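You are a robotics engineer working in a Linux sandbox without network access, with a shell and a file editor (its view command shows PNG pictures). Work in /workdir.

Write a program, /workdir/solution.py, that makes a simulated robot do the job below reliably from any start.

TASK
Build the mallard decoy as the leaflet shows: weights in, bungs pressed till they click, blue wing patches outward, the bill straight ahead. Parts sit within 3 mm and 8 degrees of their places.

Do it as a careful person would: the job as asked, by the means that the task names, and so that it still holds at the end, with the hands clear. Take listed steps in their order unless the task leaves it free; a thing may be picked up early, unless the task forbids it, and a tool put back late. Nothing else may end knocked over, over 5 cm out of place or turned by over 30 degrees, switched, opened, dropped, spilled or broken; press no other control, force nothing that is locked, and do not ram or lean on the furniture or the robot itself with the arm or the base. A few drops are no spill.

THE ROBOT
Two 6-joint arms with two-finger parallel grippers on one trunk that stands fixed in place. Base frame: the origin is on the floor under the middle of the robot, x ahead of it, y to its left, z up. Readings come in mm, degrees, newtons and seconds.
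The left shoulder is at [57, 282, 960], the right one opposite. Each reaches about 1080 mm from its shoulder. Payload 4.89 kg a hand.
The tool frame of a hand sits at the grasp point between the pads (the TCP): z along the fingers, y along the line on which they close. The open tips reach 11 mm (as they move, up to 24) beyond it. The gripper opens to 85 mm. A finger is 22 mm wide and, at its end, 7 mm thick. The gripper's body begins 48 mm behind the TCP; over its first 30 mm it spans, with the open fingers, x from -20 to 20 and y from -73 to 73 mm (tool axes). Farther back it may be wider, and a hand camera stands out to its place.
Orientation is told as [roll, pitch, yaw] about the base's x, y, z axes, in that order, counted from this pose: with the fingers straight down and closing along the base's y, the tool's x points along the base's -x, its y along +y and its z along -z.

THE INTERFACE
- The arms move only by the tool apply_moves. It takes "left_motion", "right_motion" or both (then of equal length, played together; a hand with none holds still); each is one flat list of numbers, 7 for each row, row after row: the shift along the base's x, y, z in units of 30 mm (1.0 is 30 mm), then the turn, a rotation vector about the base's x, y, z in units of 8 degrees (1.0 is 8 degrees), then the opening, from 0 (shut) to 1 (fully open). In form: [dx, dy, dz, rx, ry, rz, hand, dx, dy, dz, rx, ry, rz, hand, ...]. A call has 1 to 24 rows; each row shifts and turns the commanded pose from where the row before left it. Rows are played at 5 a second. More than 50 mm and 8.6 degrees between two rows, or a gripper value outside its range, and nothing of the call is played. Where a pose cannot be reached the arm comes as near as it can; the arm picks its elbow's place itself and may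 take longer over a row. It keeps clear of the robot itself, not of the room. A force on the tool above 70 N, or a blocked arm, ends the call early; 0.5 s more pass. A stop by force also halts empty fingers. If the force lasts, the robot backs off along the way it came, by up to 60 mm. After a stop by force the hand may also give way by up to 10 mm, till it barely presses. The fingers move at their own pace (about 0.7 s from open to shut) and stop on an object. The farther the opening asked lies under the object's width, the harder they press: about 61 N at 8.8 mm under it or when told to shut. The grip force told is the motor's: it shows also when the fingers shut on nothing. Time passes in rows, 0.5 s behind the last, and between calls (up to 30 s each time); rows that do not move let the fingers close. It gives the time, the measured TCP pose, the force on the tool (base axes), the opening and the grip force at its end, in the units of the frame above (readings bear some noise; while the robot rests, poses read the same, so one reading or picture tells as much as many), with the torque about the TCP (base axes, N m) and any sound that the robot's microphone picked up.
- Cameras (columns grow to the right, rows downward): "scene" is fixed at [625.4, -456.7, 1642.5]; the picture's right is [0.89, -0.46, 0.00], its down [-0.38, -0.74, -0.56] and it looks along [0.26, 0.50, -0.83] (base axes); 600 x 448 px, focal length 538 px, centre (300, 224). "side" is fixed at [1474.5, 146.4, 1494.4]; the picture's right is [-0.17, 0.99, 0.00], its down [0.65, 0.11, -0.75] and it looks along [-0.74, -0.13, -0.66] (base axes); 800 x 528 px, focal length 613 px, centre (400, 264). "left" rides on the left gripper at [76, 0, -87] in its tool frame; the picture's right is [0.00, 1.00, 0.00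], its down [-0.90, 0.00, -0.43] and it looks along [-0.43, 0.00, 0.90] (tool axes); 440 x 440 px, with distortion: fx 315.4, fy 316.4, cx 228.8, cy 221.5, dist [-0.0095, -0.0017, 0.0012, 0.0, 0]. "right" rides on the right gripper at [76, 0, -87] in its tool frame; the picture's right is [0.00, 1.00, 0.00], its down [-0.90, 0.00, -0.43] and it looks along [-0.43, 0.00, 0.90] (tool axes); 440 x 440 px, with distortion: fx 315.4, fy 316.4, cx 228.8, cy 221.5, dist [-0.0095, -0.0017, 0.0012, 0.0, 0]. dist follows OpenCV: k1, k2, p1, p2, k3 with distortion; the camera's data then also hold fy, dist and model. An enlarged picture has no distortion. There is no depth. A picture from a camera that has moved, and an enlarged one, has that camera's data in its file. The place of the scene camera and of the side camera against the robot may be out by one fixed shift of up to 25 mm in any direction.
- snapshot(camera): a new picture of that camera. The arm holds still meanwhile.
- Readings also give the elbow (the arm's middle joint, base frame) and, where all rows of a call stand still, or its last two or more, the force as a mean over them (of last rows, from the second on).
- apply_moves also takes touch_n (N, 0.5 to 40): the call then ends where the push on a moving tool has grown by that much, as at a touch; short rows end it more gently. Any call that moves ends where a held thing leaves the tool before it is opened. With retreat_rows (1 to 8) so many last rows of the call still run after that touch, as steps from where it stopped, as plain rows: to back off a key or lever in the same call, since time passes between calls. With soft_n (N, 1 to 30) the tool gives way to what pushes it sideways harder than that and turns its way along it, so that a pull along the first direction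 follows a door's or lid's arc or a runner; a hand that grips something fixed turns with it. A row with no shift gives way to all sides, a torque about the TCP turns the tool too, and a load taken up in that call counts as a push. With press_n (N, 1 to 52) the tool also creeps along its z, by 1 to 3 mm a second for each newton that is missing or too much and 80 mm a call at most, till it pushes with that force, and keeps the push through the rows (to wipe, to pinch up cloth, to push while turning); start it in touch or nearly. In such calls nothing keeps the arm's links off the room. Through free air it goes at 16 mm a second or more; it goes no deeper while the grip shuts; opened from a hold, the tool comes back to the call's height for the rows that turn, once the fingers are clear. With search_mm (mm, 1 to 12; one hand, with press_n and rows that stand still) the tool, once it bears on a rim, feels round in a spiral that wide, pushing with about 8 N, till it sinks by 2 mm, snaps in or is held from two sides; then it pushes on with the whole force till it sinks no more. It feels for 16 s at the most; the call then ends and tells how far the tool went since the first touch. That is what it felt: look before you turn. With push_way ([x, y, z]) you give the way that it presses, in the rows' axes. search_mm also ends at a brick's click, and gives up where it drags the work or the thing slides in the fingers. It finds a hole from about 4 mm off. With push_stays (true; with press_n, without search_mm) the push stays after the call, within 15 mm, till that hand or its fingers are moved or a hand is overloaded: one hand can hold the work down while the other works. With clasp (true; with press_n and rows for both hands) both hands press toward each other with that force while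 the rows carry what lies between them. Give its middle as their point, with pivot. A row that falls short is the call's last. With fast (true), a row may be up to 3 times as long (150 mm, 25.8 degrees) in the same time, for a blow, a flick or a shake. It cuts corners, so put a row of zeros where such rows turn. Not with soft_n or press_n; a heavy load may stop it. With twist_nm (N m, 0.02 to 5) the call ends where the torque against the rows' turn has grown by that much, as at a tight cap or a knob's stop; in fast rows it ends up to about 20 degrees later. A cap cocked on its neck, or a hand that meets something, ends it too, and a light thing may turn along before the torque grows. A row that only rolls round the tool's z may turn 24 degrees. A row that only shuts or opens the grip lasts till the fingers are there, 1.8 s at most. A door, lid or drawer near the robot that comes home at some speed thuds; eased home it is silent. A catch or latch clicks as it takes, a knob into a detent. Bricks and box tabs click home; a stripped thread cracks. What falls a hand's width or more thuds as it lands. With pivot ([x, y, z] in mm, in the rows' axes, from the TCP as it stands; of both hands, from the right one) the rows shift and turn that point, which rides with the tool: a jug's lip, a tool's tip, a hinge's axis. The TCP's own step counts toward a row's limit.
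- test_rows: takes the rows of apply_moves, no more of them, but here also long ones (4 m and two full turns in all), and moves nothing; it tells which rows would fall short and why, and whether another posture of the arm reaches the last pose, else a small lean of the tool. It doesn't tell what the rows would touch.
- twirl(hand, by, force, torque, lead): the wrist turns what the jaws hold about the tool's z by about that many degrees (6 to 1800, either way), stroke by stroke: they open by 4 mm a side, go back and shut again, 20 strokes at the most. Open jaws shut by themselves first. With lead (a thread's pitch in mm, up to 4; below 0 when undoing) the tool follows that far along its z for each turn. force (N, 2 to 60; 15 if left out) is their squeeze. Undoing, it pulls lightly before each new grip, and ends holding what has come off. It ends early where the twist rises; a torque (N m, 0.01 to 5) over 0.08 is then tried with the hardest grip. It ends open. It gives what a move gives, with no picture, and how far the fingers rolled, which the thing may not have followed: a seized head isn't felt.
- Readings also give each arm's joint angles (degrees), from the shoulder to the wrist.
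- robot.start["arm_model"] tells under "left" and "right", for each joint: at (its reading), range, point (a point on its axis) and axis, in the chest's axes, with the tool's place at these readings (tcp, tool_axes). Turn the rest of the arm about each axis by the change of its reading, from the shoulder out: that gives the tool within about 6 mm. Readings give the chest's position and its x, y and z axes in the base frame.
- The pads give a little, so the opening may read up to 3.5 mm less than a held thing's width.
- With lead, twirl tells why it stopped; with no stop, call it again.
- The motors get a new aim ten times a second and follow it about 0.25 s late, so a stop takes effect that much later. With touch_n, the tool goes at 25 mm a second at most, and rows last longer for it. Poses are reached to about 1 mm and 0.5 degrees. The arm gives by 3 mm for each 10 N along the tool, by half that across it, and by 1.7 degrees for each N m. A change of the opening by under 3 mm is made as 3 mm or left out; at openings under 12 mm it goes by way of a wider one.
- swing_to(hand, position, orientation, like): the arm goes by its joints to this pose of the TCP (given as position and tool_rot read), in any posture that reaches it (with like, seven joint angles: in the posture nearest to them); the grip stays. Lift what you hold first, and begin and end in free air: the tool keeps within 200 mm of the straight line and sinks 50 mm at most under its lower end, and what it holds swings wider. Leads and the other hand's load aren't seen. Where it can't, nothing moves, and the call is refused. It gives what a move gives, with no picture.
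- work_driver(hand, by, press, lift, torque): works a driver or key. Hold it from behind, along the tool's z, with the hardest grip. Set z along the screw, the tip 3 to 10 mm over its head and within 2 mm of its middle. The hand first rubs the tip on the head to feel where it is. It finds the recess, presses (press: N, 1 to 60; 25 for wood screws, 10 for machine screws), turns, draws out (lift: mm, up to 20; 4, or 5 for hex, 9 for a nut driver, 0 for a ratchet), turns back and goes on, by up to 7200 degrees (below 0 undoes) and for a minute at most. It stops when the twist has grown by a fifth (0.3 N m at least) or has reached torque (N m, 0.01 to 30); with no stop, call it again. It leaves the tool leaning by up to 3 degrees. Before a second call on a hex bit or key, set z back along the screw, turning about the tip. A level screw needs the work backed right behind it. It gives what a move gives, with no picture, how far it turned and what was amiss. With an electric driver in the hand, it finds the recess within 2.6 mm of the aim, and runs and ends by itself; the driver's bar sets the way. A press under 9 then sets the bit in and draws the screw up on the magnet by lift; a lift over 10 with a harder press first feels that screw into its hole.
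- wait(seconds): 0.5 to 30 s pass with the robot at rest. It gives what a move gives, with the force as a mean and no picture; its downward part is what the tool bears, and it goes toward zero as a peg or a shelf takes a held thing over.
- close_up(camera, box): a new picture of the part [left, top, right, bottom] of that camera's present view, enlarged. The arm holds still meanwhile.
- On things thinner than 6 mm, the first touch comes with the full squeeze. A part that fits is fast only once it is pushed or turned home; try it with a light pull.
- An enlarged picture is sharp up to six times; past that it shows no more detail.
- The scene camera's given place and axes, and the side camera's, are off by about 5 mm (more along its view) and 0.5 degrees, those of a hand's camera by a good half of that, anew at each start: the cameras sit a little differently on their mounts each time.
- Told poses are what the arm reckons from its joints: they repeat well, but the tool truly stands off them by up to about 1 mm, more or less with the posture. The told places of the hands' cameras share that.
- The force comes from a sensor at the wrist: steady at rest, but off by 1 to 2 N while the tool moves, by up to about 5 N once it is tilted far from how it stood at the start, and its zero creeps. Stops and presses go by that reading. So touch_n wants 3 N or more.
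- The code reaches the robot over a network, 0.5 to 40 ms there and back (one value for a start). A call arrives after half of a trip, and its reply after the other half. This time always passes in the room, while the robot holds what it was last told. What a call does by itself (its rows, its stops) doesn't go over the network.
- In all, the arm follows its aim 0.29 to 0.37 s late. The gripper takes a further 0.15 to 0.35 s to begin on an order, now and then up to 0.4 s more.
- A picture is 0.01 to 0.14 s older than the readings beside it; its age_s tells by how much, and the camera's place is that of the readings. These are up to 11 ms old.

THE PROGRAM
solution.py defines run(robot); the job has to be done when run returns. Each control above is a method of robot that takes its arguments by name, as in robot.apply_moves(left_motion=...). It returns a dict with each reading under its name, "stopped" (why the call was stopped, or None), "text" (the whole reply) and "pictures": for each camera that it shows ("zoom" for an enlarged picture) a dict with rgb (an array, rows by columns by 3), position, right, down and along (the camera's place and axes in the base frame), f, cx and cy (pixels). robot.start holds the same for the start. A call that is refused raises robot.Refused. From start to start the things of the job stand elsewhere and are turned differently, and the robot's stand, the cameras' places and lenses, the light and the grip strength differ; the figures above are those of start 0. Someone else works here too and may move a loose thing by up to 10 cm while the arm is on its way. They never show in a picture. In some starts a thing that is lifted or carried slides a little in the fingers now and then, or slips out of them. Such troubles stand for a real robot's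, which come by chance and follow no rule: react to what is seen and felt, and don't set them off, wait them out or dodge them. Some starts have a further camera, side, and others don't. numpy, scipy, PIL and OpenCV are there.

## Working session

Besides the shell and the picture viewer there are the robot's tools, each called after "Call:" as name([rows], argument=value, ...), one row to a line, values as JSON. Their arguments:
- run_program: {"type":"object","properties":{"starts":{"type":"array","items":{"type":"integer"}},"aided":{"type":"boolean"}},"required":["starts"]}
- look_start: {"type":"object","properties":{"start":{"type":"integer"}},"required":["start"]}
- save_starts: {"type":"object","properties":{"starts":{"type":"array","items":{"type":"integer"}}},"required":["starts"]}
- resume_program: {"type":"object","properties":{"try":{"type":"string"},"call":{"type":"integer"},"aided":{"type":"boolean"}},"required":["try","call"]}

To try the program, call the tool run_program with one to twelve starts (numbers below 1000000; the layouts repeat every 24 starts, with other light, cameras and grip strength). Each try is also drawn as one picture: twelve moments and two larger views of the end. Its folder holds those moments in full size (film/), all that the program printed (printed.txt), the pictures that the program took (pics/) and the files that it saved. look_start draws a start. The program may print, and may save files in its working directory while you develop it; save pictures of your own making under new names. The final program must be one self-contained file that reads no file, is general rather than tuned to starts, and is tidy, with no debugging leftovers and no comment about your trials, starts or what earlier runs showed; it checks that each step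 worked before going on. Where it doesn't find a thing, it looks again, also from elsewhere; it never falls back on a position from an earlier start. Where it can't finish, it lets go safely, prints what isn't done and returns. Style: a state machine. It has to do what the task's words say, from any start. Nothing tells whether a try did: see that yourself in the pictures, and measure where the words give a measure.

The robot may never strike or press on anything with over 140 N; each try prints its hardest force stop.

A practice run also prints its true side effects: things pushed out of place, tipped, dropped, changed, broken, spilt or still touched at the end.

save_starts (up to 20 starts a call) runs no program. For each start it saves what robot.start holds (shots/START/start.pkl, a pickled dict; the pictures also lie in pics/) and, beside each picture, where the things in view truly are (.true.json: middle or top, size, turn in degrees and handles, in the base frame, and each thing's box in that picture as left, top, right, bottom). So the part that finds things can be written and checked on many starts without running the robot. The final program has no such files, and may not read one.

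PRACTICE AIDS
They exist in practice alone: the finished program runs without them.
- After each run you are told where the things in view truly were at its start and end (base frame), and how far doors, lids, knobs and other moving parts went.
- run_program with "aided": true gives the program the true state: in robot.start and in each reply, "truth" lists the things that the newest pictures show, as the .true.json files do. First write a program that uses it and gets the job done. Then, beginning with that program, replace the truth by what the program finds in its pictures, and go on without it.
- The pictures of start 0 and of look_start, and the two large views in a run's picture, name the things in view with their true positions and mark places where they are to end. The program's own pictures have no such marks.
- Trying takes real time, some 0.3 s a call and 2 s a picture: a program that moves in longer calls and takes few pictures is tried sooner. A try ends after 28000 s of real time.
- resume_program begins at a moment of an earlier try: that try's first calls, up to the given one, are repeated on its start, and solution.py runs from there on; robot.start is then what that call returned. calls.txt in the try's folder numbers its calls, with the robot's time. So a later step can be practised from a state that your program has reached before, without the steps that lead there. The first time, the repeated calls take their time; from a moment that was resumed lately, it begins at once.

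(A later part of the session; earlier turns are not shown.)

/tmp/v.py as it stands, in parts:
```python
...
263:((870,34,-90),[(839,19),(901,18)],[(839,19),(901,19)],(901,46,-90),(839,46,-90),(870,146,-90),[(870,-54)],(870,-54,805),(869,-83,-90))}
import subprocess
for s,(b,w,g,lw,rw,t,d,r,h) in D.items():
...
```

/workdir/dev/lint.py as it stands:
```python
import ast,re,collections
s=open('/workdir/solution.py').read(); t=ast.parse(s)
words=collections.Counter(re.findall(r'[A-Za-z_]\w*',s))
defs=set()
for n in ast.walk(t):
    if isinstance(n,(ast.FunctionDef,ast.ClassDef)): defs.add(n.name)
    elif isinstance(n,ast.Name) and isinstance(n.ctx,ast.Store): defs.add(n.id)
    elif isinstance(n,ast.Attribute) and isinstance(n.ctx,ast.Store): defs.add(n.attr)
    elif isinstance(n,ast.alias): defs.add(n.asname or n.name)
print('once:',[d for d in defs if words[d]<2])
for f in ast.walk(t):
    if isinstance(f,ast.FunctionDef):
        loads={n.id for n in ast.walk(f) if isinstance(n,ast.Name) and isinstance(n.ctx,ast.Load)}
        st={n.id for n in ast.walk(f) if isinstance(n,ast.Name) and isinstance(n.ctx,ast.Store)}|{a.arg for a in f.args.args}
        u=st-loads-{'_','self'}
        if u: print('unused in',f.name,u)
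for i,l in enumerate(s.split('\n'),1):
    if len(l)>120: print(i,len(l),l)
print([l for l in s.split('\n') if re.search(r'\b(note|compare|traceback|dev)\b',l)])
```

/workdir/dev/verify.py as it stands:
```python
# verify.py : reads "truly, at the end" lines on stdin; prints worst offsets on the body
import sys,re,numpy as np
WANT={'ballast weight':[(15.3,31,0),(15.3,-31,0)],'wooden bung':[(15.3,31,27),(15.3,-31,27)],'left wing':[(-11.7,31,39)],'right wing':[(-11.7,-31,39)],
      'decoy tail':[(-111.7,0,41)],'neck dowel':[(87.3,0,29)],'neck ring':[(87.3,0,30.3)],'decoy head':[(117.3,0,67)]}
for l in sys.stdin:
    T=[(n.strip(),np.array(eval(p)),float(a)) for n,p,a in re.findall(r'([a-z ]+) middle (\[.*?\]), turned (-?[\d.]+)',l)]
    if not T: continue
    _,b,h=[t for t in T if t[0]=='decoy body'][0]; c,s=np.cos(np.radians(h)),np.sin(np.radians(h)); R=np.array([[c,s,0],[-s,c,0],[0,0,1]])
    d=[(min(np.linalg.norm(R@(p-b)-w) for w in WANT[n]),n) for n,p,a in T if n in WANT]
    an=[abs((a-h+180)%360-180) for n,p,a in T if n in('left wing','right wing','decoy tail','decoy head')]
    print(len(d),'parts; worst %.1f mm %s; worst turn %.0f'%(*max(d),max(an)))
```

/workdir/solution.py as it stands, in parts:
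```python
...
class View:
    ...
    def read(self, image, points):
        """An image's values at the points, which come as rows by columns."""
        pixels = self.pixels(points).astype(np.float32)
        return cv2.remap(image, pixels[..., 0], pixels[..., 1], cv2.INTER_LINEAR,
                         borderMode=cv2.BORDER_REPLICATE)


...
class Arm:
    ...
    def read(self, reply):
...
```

View /tmp/m.png

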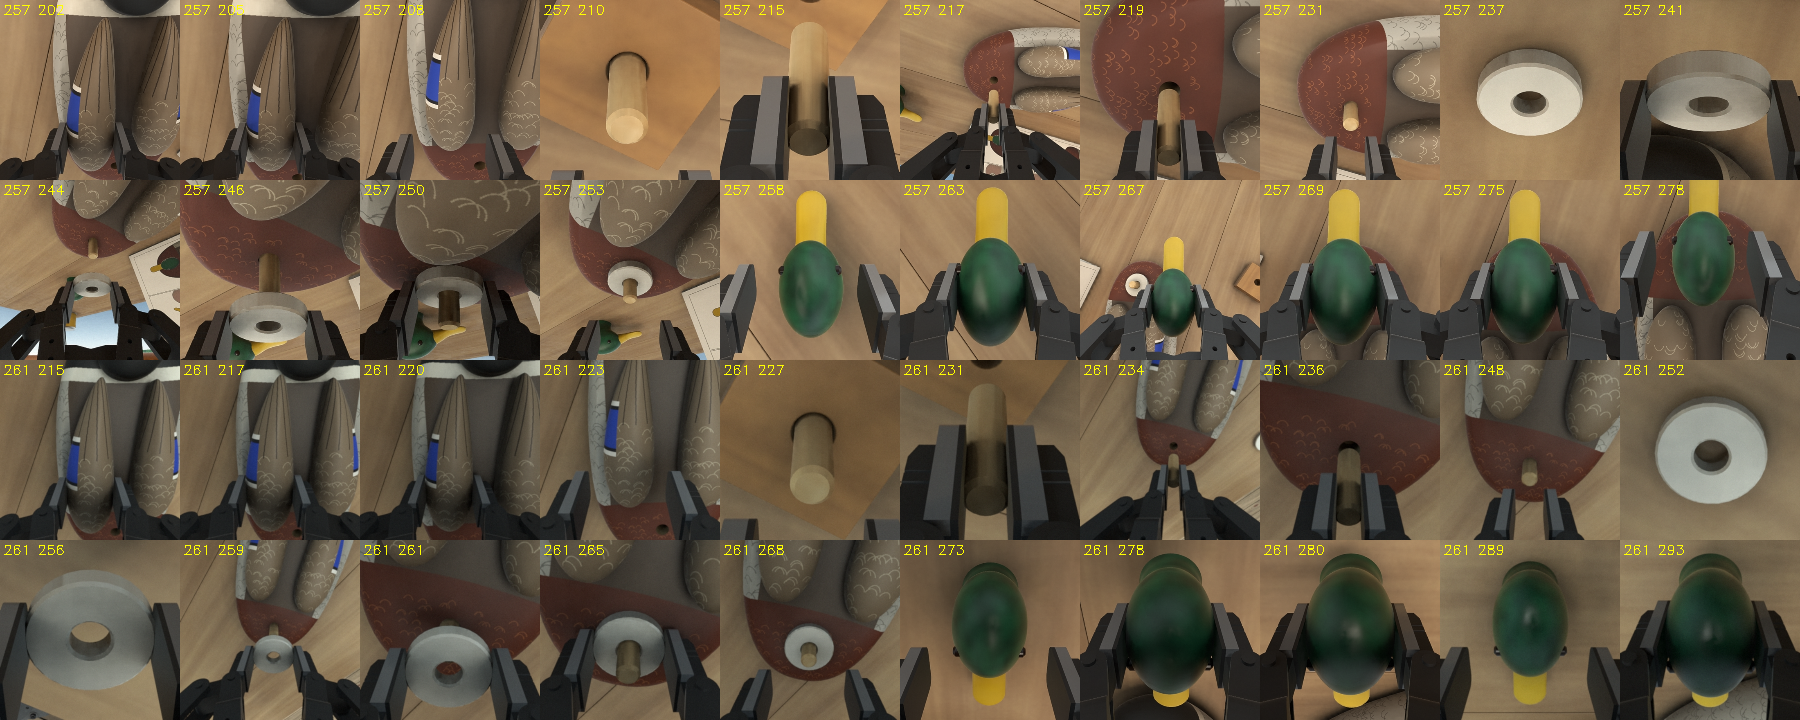

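Call:
run_program(starts=[480,481,482,483,484,485,486,487,488,489,490,491])

```text
start 480: the program ran to its end; ended at 628 s after 309 calls; force stops 0; side effects: none; picture: runs/031_start480/film.png
truly, at the start (base frame, mm): decoy body middle [875.0, 189.0, 775.0], turned 91.0 degrees; ballast weight middle [677.0, 354.0, 755.0], turned -16.0 degrees; left wing middle [698.0, -175.0, 754.0], turned 131.0 degrees; ballast weight middle [703.0, -5.0, 755.0], turned -172.0 degrees; right wing middle [865.0, -175.0, 754.0], turned -73.0 degrees; decoy tail middle [845.0, 388.0, 756.0], turned -117.0 degrees; neck dowel middle [716.0, -67.0, 771.0], turned -89.0 degrees; neck ring middle [757.0, 139.0, 744.0], turned -79.0 degrees; decoy head middle [1043.0, -207.0, 772.0], turned -60.0 degrees; wooden bung middle [897.0, -31.0, 749.0], turned 9.0 degrees; wooden bung middle [655.0, 145.0, 749.0], turned -42.0 degrees; dowel block middle [716.0, -67.0, 750.0], turned -89.0 degrees
truly, at the end (base frame, mm): decoy body middle [875.0, 190.0, 775.0], turned 91.0 degrees; ballast weight middle [906.0, 205.0, 775.0], turned -11.0 degrees; left wing middle [844.0, 177.0, 814.0], turned 90.0 degrees; ballast weight middle [844.0, 205.0, 775.0], turned 163.0 degrees; right wing middle [907.0, 178.0, 814.0], turned 91.0 degrees; decoy tail middle [877.0, 78.0, 816.0], turned 91.0 degrees; neck dowel middle [875.0, 277.0, 804.0], turned 87.0 degrees; neck ring middle [874.0, 277.0, 805.0], turned 136.0 degrees; decoy head middle [874.0, 307.0, 842.0], turned 91.0 degrees; wooden bung middle [906.0, 206.0, 802.0], turned 52.0 degrees; wooden bung middle [844.0, 205.0, 802.0], turned 113.0 degrees
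The head has slipped out of the right hand.
The decoy is built.

start 481: the program ran to its end; ended at 458 s after 242 calls; force stops 0; side effects: none; picture: runs/031_start481/film.png
truly, at the start (base frame, mm): decoy body middle [913.0, -126.0, 775.0], turned -98.0 degrees; ballast weight middle [799.0, 168.0, 755.0], turned 77.0 degrees; left wing middle [702.0, -425.0, 754.0], turned 163.0 degrees; ballast weight middle [772.0, -29.0, 755.0], turned 0.0 degrees; right wing middle [832.0, -486.0, 754.0], turned -66.0 degrees; decoy tail middle [937.0, 153.0, 756.0], turned -2.0 degrees; neck dowel middle [741.0, -275.0, 771.0], turned -83.0 degrees; neck ring middle [694.0, -58.0, 744.0], turned -44.0 degrees; decoy head middle [855.0, -346.0, 772.0], turned 7.0 degrees; wooden bung middle [766.0, -147.0, 749.0], turned -87.0 degrees; wooden bung middle [671.0, 158.0, 749.0], turned 54.0 degrees; dowel block middle [741.0, -275.0, 750.0], turned -83.0 degrees
truly, at the end (base frame, mm): decoy body middle [912.0, -126.0, 775.0], turned -98.0 degrees; ballast weight middle [880.0, -137.0, 775.0], turned -43.0 degrees; left wing middle [945.0, -119.0, 814.0], turned -98.0 degrees; ballast weight middle [941.0, -147.0, 775.0], turned -80.0 degrees; right wing middle [884.0, -110.0, 814.0], turned -99.0 degrees; decoy tail middle [929.0, -15.0, 816.0], turned -98.0 degrees; neck dowel middle [900.0, -213.0, 804.0], turned 23.0 degrees; neck ring middle [900.0, -213.0, 806.0], turned -135.0 degrees; decoy head middle [895.0, -243.0, 842.0], turned -99.0 degrees; wooden bung middle [941.0, -146.0, 802.0], turned -53.0 degrees; wooden bung middle [880.0, -137.0, 802.0], turned -76.0 degrees
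The decoy is built.

start 482: the program ran to its end; ended at 508 s after 259 calls; force stops 0; side effects: none; picture: runs/031_start482/film.png
truly, at the start (base frame, mm): decoy body middle [867.0, 105.0, 775.0], turned -81.0 degrees; ballast weight middle [672.0, 100.0, 755.0], turned -47.0 degrees; left wing middle [790.0, -268.0, 754.0], turned 149.0 degrees; ballast weight middle [693.0, 259.0, 755.0], turned 5.0 degrees; right wing middle [907.0, -145.0, 754.0], turned 10.0 degrees; decoy tail middle [795.0, 383.0, 756.0], turned -109.0 degrees; neck dowel middle [680.0, 3.0, 771.0], turned -74.0 degrees; neck ring middle [1022.0, 229.0, 744.0], turned -177.0 degrees; decoy head middle [1087.0, -186.0, 772.0], turned 19.0 degrees; wooden bung middle [752.0, 306.0, 749.0], turned -32.0 degrees; wooden bung middle [916.0, 360.0, 749.0], turned 84.0 degrees; dowel block middle [680.0, 3.0, 750.0], turned -74.0 degrees
truly, at the end (base frame, mm): decoy body middle [867.0, 106.0, 775.0], turned -81.0 degrees; ballast weight middle [900.0, 95.0, 775.0], turned -138.0 degrees; left wing middle [897.0, 121.0, 814.0], turned -81.0 degrees; ballast weight middle [839.0, 86.0, 775.0], turned 10.0 degrees; right wing middle [835.0, 113.0, 814.0], turned -81.0 degrees; decoy tail middle [850.0, 217.0, 816.0], turned -81.0 degrees; neck dowel middle [881.0, 19.0, 804.0], turned -142.0 degrees; neck ring middle [881.0, 18.0, 805.0], turned 117.0 degrees; decoy head middle [886.0, -11.0, 842.0], turned -81.0 degrees; wooden bung middle [900.0, 95.0, 802.0], turned -49.0 degrees; wooden bung middle [839.0, 86.0, 802.0], turned -168.0 degrees
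The decoy is built.

start 483: the program ran to its end; ended at 462 s after 243 calls; force stops 0; side effects: none; picture: runs/031_start483/film.png
truly, at the start (base frame, mm): decoy body middle [870.0, -17.0, 775.0], turned -90.0 degrees; ballast weight middle [736.0, 48.0, 755.0], turned -118.0 degrees; left wing middle [851.0, -433.0, 754.0], turned -92.0 degrees; ballast weight middle [651.0, 221.0, 755.0], turned -143.0 degrees; right wing middle [813.0, -249.0, 754.0], turned 78.0 degrees; decoy tail middle [901.0, 205.0, 756.0], turned 12.0 degrees; neck dowel middle [709.0, -224.0, 771.0], turned -64.0 degrees; neck ring middle [752.0, 359.0, 744.0], turned 134.0 degrees; decoy head middle [991.0, 26.0, 772.0], turned -84.0 degrees; wooden bung middle [750.0, -137.0, 749.0], turned 124.0 degrees; wooden bung middle [788.0, 223.0, 749.0], turned 111.0 degrees; dowel block middle [709.0, -224.0, 750.0], turned -64.0 degrees
truly, at the end (base frame, mm): decoy body middle [870.0, -17.0, 775.0], turned -90.0 degrees; ballast weight middle [838.0, -32.0, 775.0], turned 161.0 degrees; left wing middle [901.0, -5.0, 814.0], turned -90.0 degrees; ballast weight middle [900.0, -32.0, 775.0], turned 124.0 degrees; right wing middle [839.0, -5.0, 814.0], turned -90.0 degrees; decoy tail middle [870.0, 96.0, 816.0], turned -90.0 degrees; neck dowel middle [870.0, -104.0, 804.0], turned -74.0 degrees; neck ring middle [870.0, -105.0, 805.0], turned -169.0 degrees; decoy head middle [870.0, -134.0, 842.0], turned -89.0 degrees; wooden bung middle [901.0, -32.0, 802.0], turned -158.0 degrees; wooden bung middle [839.0, -32.0, 802.0], turned -135.0 degrees
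The decoy is built.

start 484: the program ran to its end; ended at 511 s after 272 calls; force stops 0; side effects: none; picture: runs/031_start484/film.png
truly, at the start (base frame, mm): decoy body middle [915.0, -84.0, 775.0], turned -65.0 degrees; ballast weight middle [755.0, 126.0, 755.0], turned -115.0 degrees; left wing middle [738.0, -407.0, 754.0], turned 10.0 degrees; ballast weight middle [815.0, 204.0, 755.0], turned 53.0 degrees; right wing middle [836.0, -278.0, 754.0], turned 1.0 degrees; decoy tail middle [993.0, 151.0, 756.0], turned -60.0 degrees; neck dowel middle [668.0, -118.0, 771.0], turned -95.0 degrees; neck ring middle [726.0, 19.0, 744.0], turned -34.0 degrees; decoy head middle [964.0, -391.0, 772.0], turned -12.0 degrees; wooden bung middle [763.0, 234.0, 749.0], turned -102.0 degrees; wooden bung middle [797.0, 336.0, 749.0], turned 72.0 degrees; dowel block middle [668.0, -118.0, 750.0], turned -95.0 degrees
truly, at the end (base frame, mm): decoy body middle [915.0, -85.0, 775.0], turned -65.0 degrees; ballast weight middle [950.0, -86.0, 775.0], turned -99.0 degrees; left wing middle [938.0, -61.0, 814.0], turned -65.0 degrees; ballast weight middle [893.0, -112.0, 775.0], turned 90.0 degrees; right wing middle [882.0, -88.0, 814.0], turned -65.0 degrees; decoy tail middle [867.0, 17.0, 816.0], turned -65.0 degrees; neck dowel middle [953.0, -164.0, 804.0], turned -97.0 degrees; neck ring middle [953.0, -164.0, 805.0], turned 70.0 degrees; decoy head middle [966.0, -190.0, 842.0], turned -64.0 degrees; wooden bung middle [950.0, -86.0, 802.0], turned -121.0 degrees; wooden bung middle [893.0, -112.0, 802.0], turned 74.0 degrees
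The decoy is built.

start 485: the program ran to its end; ended at 455 s after 242 calls; force stops 0; side effects: none; picture: runs/031_start485/film.png
truly, at the start (base frame, mm): decoy body middle [854.0, 1.0, 775.0], turned -94.0 degrees; ballast weight middle [776.0, 363.0, 755.0], turned -20.0 degrees; left wing middle [724.0, -391.0, 754.0], turned 14.0 degrees; ballast weight middle [967.0, 152.0, 755.0], turned 119.0 degrees; right wing middle [872.0, -260.0, 754.0], turned 85.0 degrees; decoy tail middle [874.0, 205.0, 756.0], turned -162.0 degrees; neck dowel middle [702.0, -149.0, 771.0], turned -91.0 degrees; neck ring middle [728.0, 182.0, 744.0], turned -139.0 degrees; decoy head middle [682.0, -236.0, 772.0], turned -157.0 degrees; wooden bung middle [876.0, 283.0, 749.0], turned -153.0 degrees; wooden bung middle [965.0, 202.0, 749.0], turned 54.0 degrees; dowel block middle [702.0, -149.0, 750.0], turned -91.0 degrees
truly, at the end (base frame, mm): decoy body middle [853.0, 1.0, 775.0], turned -94.0 degrees; ballast weight middle [883.0, -17.0, 775.0], turned -42.0 degrees; left wing middle [885.0, 10.0, 814.0], turned -94.0 degrees; ballast weight middle [822.0, -12.0, 775.0], turned -170.0 degrees; right wing middle [823.0, 14.0, 814.0], turned -94.0 degrees; decoy tail middle [861.0, 113.0, 816.0], turned -94.0 degrees; neck dowel middle [847.0, -86.0, 804.0], turned -170.0 degrees; neck ring middle [847.0, -87.0, 805.0], turned 122.0 degrees; decoy head middle [845.0, -116.0, 842.0], turned -95.0 degrees; wooden bung middle [883.0, -17.0, 802.0], turned 158.0 degrees; wooden bung middle [821.0, -12.0, 802.0], turned 115.0 degrees
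The decoy is built.

start 486: the program ran to its end; ended at 534 s after 270 calls; force stops 0; side effects: none; picture: runs/031_start486/film.png
truly, at the start (base frame, mm): decoy body middle [906.0, 93.0, 775.0], turned 92.0 degrees; ballast weight middle [752.0, 367.0, 755.0], turned -61.0 degrees; left wing middle [713.0, -280.0, 754.0], turned 80.0 degrees; ballast weight middle [830.0, 326.0, 755.0], turned 24.0 degrees; right wing middle [809.0, -282.0, 754.0], turned -83.0 degrees; decoy tail middle [730.0, 95.0, 756.0], turned 60.0 degrees; neck dowel middle [778.0, -132.0, 771.0], turned -83.0 degrees; neck ring middle [665.0, 300.0, 744.0], turned 151.0 degrees; decoy head middle [947.0, -214.0, 772.0], turned -21.0 degrees; wooden bung middle [786.0, 235.0, 749.0], turned -67.0 degrees; wooden bung middle [951.0, 284.0, 749.0], turned 92.0 degrees; dowel block middle [778.0, -132.0, 750.0], turned -83.0 degrees
truly, at the end (base frame, mm): decoy body middle [905.0, 93.0, 775.0], turned 92.0 degrees; ballast weight middle [874.0, 107.0, 775.0], turned -20.0 degrees; left wing middle [875.0, 81.0, 814.0], turned 91.0 degrees; ballast weight middle [936.0, 110.0, 775.0], turned 87.0 degrees; right wing middle [937.0, 83.0, 814.0], turned 92.0 degrees; decoy tail middle [909.0, -19.0, 816.0], turned 92.0 degrees; neck dowel middle [903.0, 180.0, 804.0], turned -72.0 degrees; neck ring middle [903.0, 181.0, 805.0], turned 30.0 degrees; decoy head middle [902.0, 210.0, 842.0], turned 92.0 degrees; wooden bung middle [874.0, 107.0, 802.0], turned -144.0 degrees; wooden bung middle [936.0, 109.0, 802.0], turned 88.0 degrees
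The decoy is built.

start 487: the program ran to its end; ended at 504 s after 253 calls; force stops 0; side effects: none; picture: runs/031_start487/film.png
truly, at the start (base frame, mm): decoy body middle [867.0, 93.0, 775.0], turned -89.0 degrees; ballast weight middle [689.0, 209.0, 755.0], turned 5.0 degrees; left wing middle [722.0, -186.0, 754.0], turned 142.0 degrees; ballast weight middle [760.0, 72.0, 755.0], turned -179.0 degrees; right wing middle [763.0, -337.0, 754.0], turned 59.0 degrees; decoy tail middle [998.0, 28.0, 756.0], turned -44.0 degrees; neck dowel middle [699.0, -35.0, 771.0], turned -120.0 degrees; neck ring middle [903.0, 329.0, 744.0], turned 15.0 degrees; decoy head middle [975.0, -111.0, 772.0], turned -148.0 degrees; wooden bung middle [887.0, 459.0, 749.0], turned 146.0 degrees; wooden bung middle [793.0, 338.0, 749.0], turned 36.0 degrees; dowel block middle [699.0, -35.0, 750.0], turned -120.0 degrees
truly, at the end (base frame, mm): decoy body middle [866.0, 93.0, 775.0], turned -89.0 degrees; ballast weight middle [898.0, 78.0, 775.0], turned -4.0 degrees; left wing middle [897.0, 105.0, 814.0], turned -90.0 degrees; ballast weight middle [836.0, 77.0, 775.0], turned 25.0 degrees; right wing middle [835.0, 105.0, 814.0], turned -90.0 degrees; decoy tail middle [866.0, 205.0, 816.0], turned -90.0 degrees; neck dowel middle [868.0, 6.0, 804.0], turned -150.0 degrees; neck ring middle [868.0, 5.0, 805.0], turned -41.0 degrees; decoy head middle [868.0, -24.0, 842.0], turned -90.0 degrees; wooden bung middle [897.0, 78.0, 802.0], turned 51.0 degrees; wooden bung middle [835.0, 77.0, 802.0], turned -94.0 degrees
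The decoy is built.

start 488: the program ran to its end; ended at 573 s after 279 calls; force stops 0; side effects: none; picture: runs/031_start488/film.png
truly, at the start (base frame, mm): decoy body middle [858.0, 80.0, 775.0], turned 81.0 degrees; ballast weight middle [1006.0, 440.0, 755.0], turned -142.0 degrees; left wing middle [755.0, -331.0, 754.0], turned 45.0 degrees; ballast weight middle [844.0, 263.0, 755.0], turned 12.0 degrees; right wing middle [763.0, -166.0, 754.0], turned -139.0 degrees; decoy tail middle [746.0, 310.0, 756.0], turned -147.0 degrees; neck dowel middle [694.0, -23.0, 771.0], turned -87.0 degrees; neck ring middle [708.0, 56.0, 744.0], turned 110.0 degrees; decoy head middle [938.0, -142.0, 772.0], turned -33.0 degrees; wooden bung middle [874.0, 450.0, 749.0], turned -44.0 degrees; wooden bung middle [1001.0, 165.0, 749.0], turned -69.0 degrees; dowel block middle [694.0, -23.0, 750.0], turned -87.0 degrees
truly, at the end (base frame, mm): decoy body middle [857.0, 80.0, 775.0], turned 81.0 degrees; ballast weight middle [891.0, 91.0, 775.0], turned -90.0 degrees; left wing middle [825.0, 74.0, 814.0], turned 81.0 degrees; ballast weight middle [830.0, 100.0, 775.0], turned -116.0 degrees; right wing middle [886.0, 64.0, 814.0], turned 81.0 degrees; decoy tail middle [839.0, -30.0, 816.0], turned 81.0 degrees; neck dowel middle [871.0, 166.0, 804.0], turned -80.0 degrees; neck ring middle [871.0, 166.0, 805.0], turned -99.0 degrees; decoy head middle [876.0, 196.0, 842.0], turned 81.0 degrees; wooden bung middle [829.0, 100.0, 802.0], turned -128.0 degrees; wooden bung middle [890.0, 91.0, 802.0], turned -22.0 degrees
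The dowel has slipped out of the left hand.
The decoy is built.

start 489: the program ran to its end; ended at 478 s after 242 calls; force stops 0; side effects: none; picture: runs/031_start489/film.png
truly, at the start (base frame, mm): decoy body middle [850.0, -76.0, 775.0], turned 81.0 degrees; ballast weight middle [640.0, 52.0, 755.0], turned -110.0 degrees; left wing middle [721.0, -396.0, 754.0], turned 92.0 degrees; ballast weight middle [972.0, 170.0, 755.0], turned 4.0 degrees; right wing middle [800.0, -400.0, 754.0], turned -104.0 degrees; decoy tail middle [742.0, 240.0, 756.0], turned 168.0 degrees; neck dowel middle [696.0, -217.0, 771.0], turned -104.0 degrees; neck ring middle [869.0, 178.0, 744.0], turned 140.0 degrees; decoy head middle [683.0, -73.0, 772.0], turned -165.0 degrees; wooden bung middle [681.0, 143.0, 749.0], turned 176.0 degrees; wooden bung middle [933.0, 244.0, 749.0], turned 14.0 degrees; dowel block middle [696.0, -217.0, 750.0], turned -104.0 degrees
truly, at the end (base frame, mm): decoy body middle [849.0, -76.0, 775.0], turned 81.0 degrees; ballast weight middle [821.0, -56.0, 775.0], turned 139.0 degrees; left wing middle [817.0, -83.0, 814.0], turned 81.0 degrees; ballast weight middle [882.0, -65.0, 775.0], turned -9.0 degrees; right wing middle [878.0, -92.0, 814.0], turned 81.0 degrees; decoy tail middle [832.0, -187.0, 816.0], turned 81.0 degrees; neck dowel middle [863.0, 10.0, 804.0], turned -70.0 degrees; neck ring middle [863.0, 10.0, 805.0], turned 20.0 degrees; decoy head middle [867.0, 39.0, 842.0], turned 81.0 degrees; wooden bung middle [821.0, -56.0, 802.0], turned -13.0 degrees; wooden bung middle [882.0, -66.0, 802.0], turned 24.0 degrees
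The decoy is built.

start 490: the program ran to its end; ended at 493 s after 260 calls; force stops 0; side effects: none; picture: runs/031_start490/film.png
truly, at the start (base frame, mm): decoy body middle [921.0, 5.0, 775.0], turned 89.0 degrees; ballast weight middle [689.0, 232.0, 755.0], turned -167.0 degrees; left wing middle [803.0, -349.0, 754.0], turned 25.0 degrees; ballast weight middle [745.0, 422.0, 755.0], turned -124.0 degrees; right wing middle [798.0, -202.0, 754.0], turned -90.0 degrees; decoy tail middle [917.0, 268.0, 756.0], turned 101.0 degrees; neck dowel middle [718.0, -93.0, 771.0], turned -96.0 degrees; neck ring middle [665.0, 59.0, 744.0], turned 60.0 degrees; decoy head middle [768.0, 75.0, 772.0], turned 153.0 degrees; wooden bung middle [703.0, 187.0, 749.0], turned 52.0 degrees; wooden bung middle [882.0, 422.0, 749.0], turned -158.0 degrees; dowel block middle [718.0, -93.0, 750.0], turned -96.0 degrees
truly, at the end (base frame, mm): decoy body middle [921.0, 5.0, 775.0], turned 89.0 degrees; ballast weight middle [952.0, 20.0, 775.0], turned -156.0 degrees; left wing middle [890.0, -6.0, 814.0], turned 89.0 degrees; ballast weight middle [891.0, 21.0, 775.0], turned -58.0 degrees; right wing middle [952.0, -7.0, 814.0], turned 89.0 degrees; decoy tail middle [919.0, -107.0, 816.0], turned 90.0 degrees; neck dowel middle [923.0, 93.0, 804.0], turned -151.0 degrees; neck ring middle [923.0, 93.0, 806.0], turned 126.0 degrees; decoy head middle [924.0, 123.0, 842.0], turned 88.0 degrees; wooden bung middle [891.0, 21.0, 802.0], turned 12.0 degrees; wooden bung middle [953.0, 20.0, 801.0], turned 106.0 degrees
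The decoy is built.

start 491: the program ran to its end; ended at 447 s after 233 calls; force stops 0; side effects: none; picture: runs/031_start491/film.png
truly, at the start (base frame, mm): decoy body middle [852.0, 61.0, 775.0], turned 4.0 degrees; ballast weight middle [947.0, 269.0, 755.0], turned -135.0 degrees; left wing middle [699.0, -240.0, 754.0], turned -35.0 degrees; ballast weight middle [720.0, 346.0, 755.0], turned 5.0 degrees; right wing middle [919.0, -249.0, 754.0], turned -83.0 degrees; decoy tail middle [905.0, 405.0, 756.0], turned 88.0 degrees; neck dowel middle [719.0, -75.0, 771.0], turned -105.0 degrees; neck ring middle [800.0, 354.0, 744.0], turned 32.0 degrees; decoy head middle [989.0, -98.0, 772.0], turned 76.0 degrees; wooden bung middle [783.0, 461.0, 749.0], turned -29.0 degrees; wooden bung middle [776.0, 269.0, 749.0], turned 82.0 degrees; dowel block middle [719.0, -75.0, 750.0], turned -105.0 degrees
truly, at the end (base frame, mm): decoy body middle [852.0, 61.0, 775.0], turned 4.0 degrees; ballast weight middle [869.0, 32.0, 775.0], turned -153.0 degrees; left wing middle [838.0, 91.0, 814.0], turned 4.0 degrees; ballast weight middle [865.0, 93.0, 775.0], turned -163.0 degrees; right wing middle [843.0, 30.0, 814.0], turned 4.0 degrees; decoy tail middle [740.0, 53.0, 816.0], turned 4.0 degrees; neck dowel middle [939.0, 68.0, 804.0], turned -145.0 degrees; neck ring middle [939.0, 67.0, 805.0], turned -92.0 degrees; decoy head middle [969.0, 70.0, 842.0], turned 4.0 degrees; wooden bung middle [869.0, 32.0, 802.0], turned 15.0 degrees; wooden bung middle [865.0, 93.0, 802.0], turned -175.0 degrees
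The decoy is built.
```

```bash
cd /workdir && python3 - <<'EOF'
s=open('/tmp/v.py').read()
new='''D={480:((875,190,91),[(906,205),(844,205)],[(906,206),(844,205)],(844,177,90),(907,178,91),(877,78,91),[(875,277)],(874,277,805),(874,307,91)),
481:((912,-126,-98),[(880,-137),(941,-147)],[(941,-146),(880,-137)],(945,-119,-98),(884,-110,-99),(929,-15,-98),[(900,-213)],(900,-213,806),(895,-243,-99)),
482:((867,106,-81),[(900,95),(839,86)],[(900,95),(839,86)],(897,121,-81),(835,113,-81),(850,217,-81),[(881,19)],(881,18,805),(886,-11,-81)),
483:((870,-17,-90),[(838,-32),(900,-32)],[(901,-32),(839,-32)],(901,-5,-90),(839,-5,-90),(870,96,-90),[(870,-104)],(870,-105,805),(870,-134,-89)),
484:((915,-85,-65),[(950,-86),(893,-112)],[(950,-86),(893,-112)],(938,-61,-65),(882,-88,-65),(867,17,-65),[(953,-164)],(953,-164,805),(966,-190,-64)),
485:((853,1,-94),[(883,-17),(822,-12)],[(883,-17),(821,-12)],(885,10,-94),(823,14,-94),(861,113,-94),[(847,-86)],(847,-87,805),(845,-116,-95)),
486:((905,93,92),[(874,107),(936,110)],[(874,107),(936,109)],(875,81,91),(937,83,92),(909,-19,92),[(903,180)],(903,181,805),(902,210,92)),
487:((866,93,-89),[(898,78),(836,77)],[(897,78),(835,77)],(897,105,-90),(835,105,-90),(866,205,-90),[(868,6)],(868,5,805),(868,-24,-90)),
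488:((857,80,81),[(891,91),(830,100)],[(829,100),(890,91)],(825,74,81),(886,64,81),(839,-30,81),[(871,166)],(871,166,805),(876,196,81)),
489:((849,-76,81),[(821,-56),(882,-65)],[(821,-56),(882,-66)],(817,-83,81),(878,-92,81),(832,-187,81),[(863,10)],(863,10,805),(867,39,81)),
490:((921,5,89),[(952,20),(891,21)],[(891,21),(953,20)],(890,-6,89),(952,-7,89),(919,-107,90),[(923,93)],(923,93,806),(924,123,88)),
491:((852,61,4),[(869,32),(865,93)],[(869,32),(865,93)],(838,91,4),(843,30,4),(740,53,4),[(939,68)],(939,67,805),(969,70,4))}
'''
exec(s[:s.index('D={')]+new+s[s.index('import subprocess'):])
EOF
for r in runs/03[01]_start*; do cmp -s solution.py $r/solution.py || echo "differs $r"; done; cat runs/03[01]_start*/printed.txt | sort | uniq -c; python3 dev/lint.py | tail -1; grep -c -E "open\(|pickle|\"truth\"" solution.py
```

```text
480 10 parts; worst 1.6 mm neck dowel; worst turn 1
481 10 parts; worst 1.6 mm ballast weight; worst turn 1
482 10 parts; worst 1.9 mm left wing; worst turn 0
483 10 parts; worst 1.3 mm decoy tail; worst turn 1
484 10 parts; worst 1.9 mm decoy head; worst turn 1
485 10 parts; worst 1.0 mm ballast weight; worst turn 1
486 10 parts; worst 1.3 mm neck ring; worst turn 1
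487 10 parts; worst 2.0 mm decoy tail; worst turn 1
488 10 parts; worst 1.2 mm ballast weight; worst turn 0
489 10 parts; worst 0.9 mm decoy head; worst turn 0
490 10 parts; worst 1.2 mm decoy head; worst turn 1
491 10 parts; worst 1.0 mm wooden bung; worst turn 0
      1 The bung has slipped out of the right hand.
     24 The decoy is built.
      1 The dowel has slipped out of the left hand.
      1 The head has slipped out of the right hand.
      1 The weight has slipped out of the right hand.
[]
0
```

View /workdir/runs/031_start488/film.png

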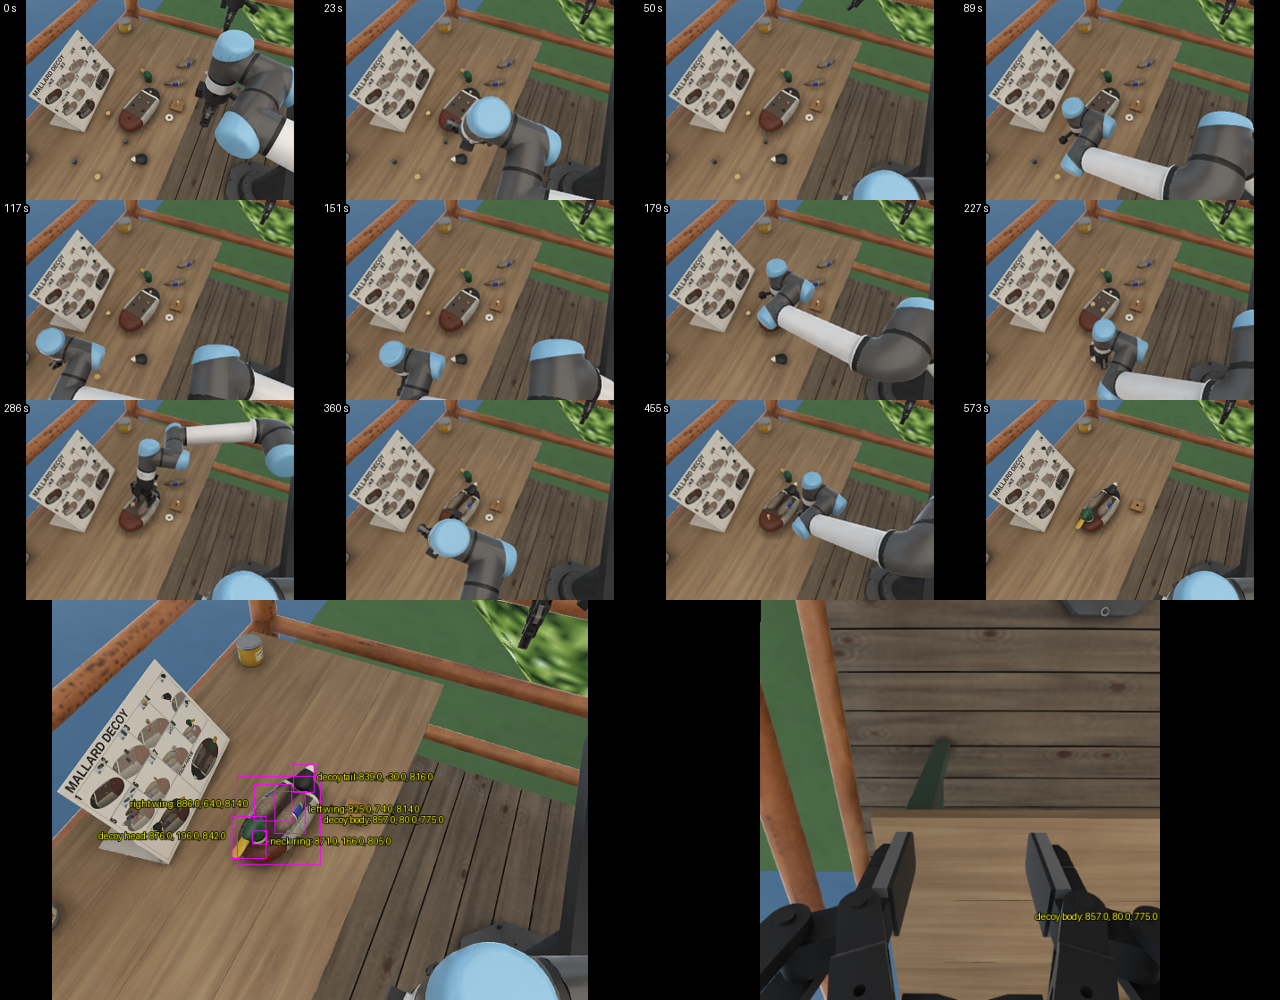

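```bash
cd /workdir && wc -l solution.py && python3 -m py_compile solution.py && echo compiled && grep -nE "open\(|np\.load|pickle|imread|truth" solution.py | head; ls -la solution.py
```

```text
2251 solution.py
compiled
-rw-r--r-- 1 agent agent 111742 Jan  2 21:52 solution.py
```

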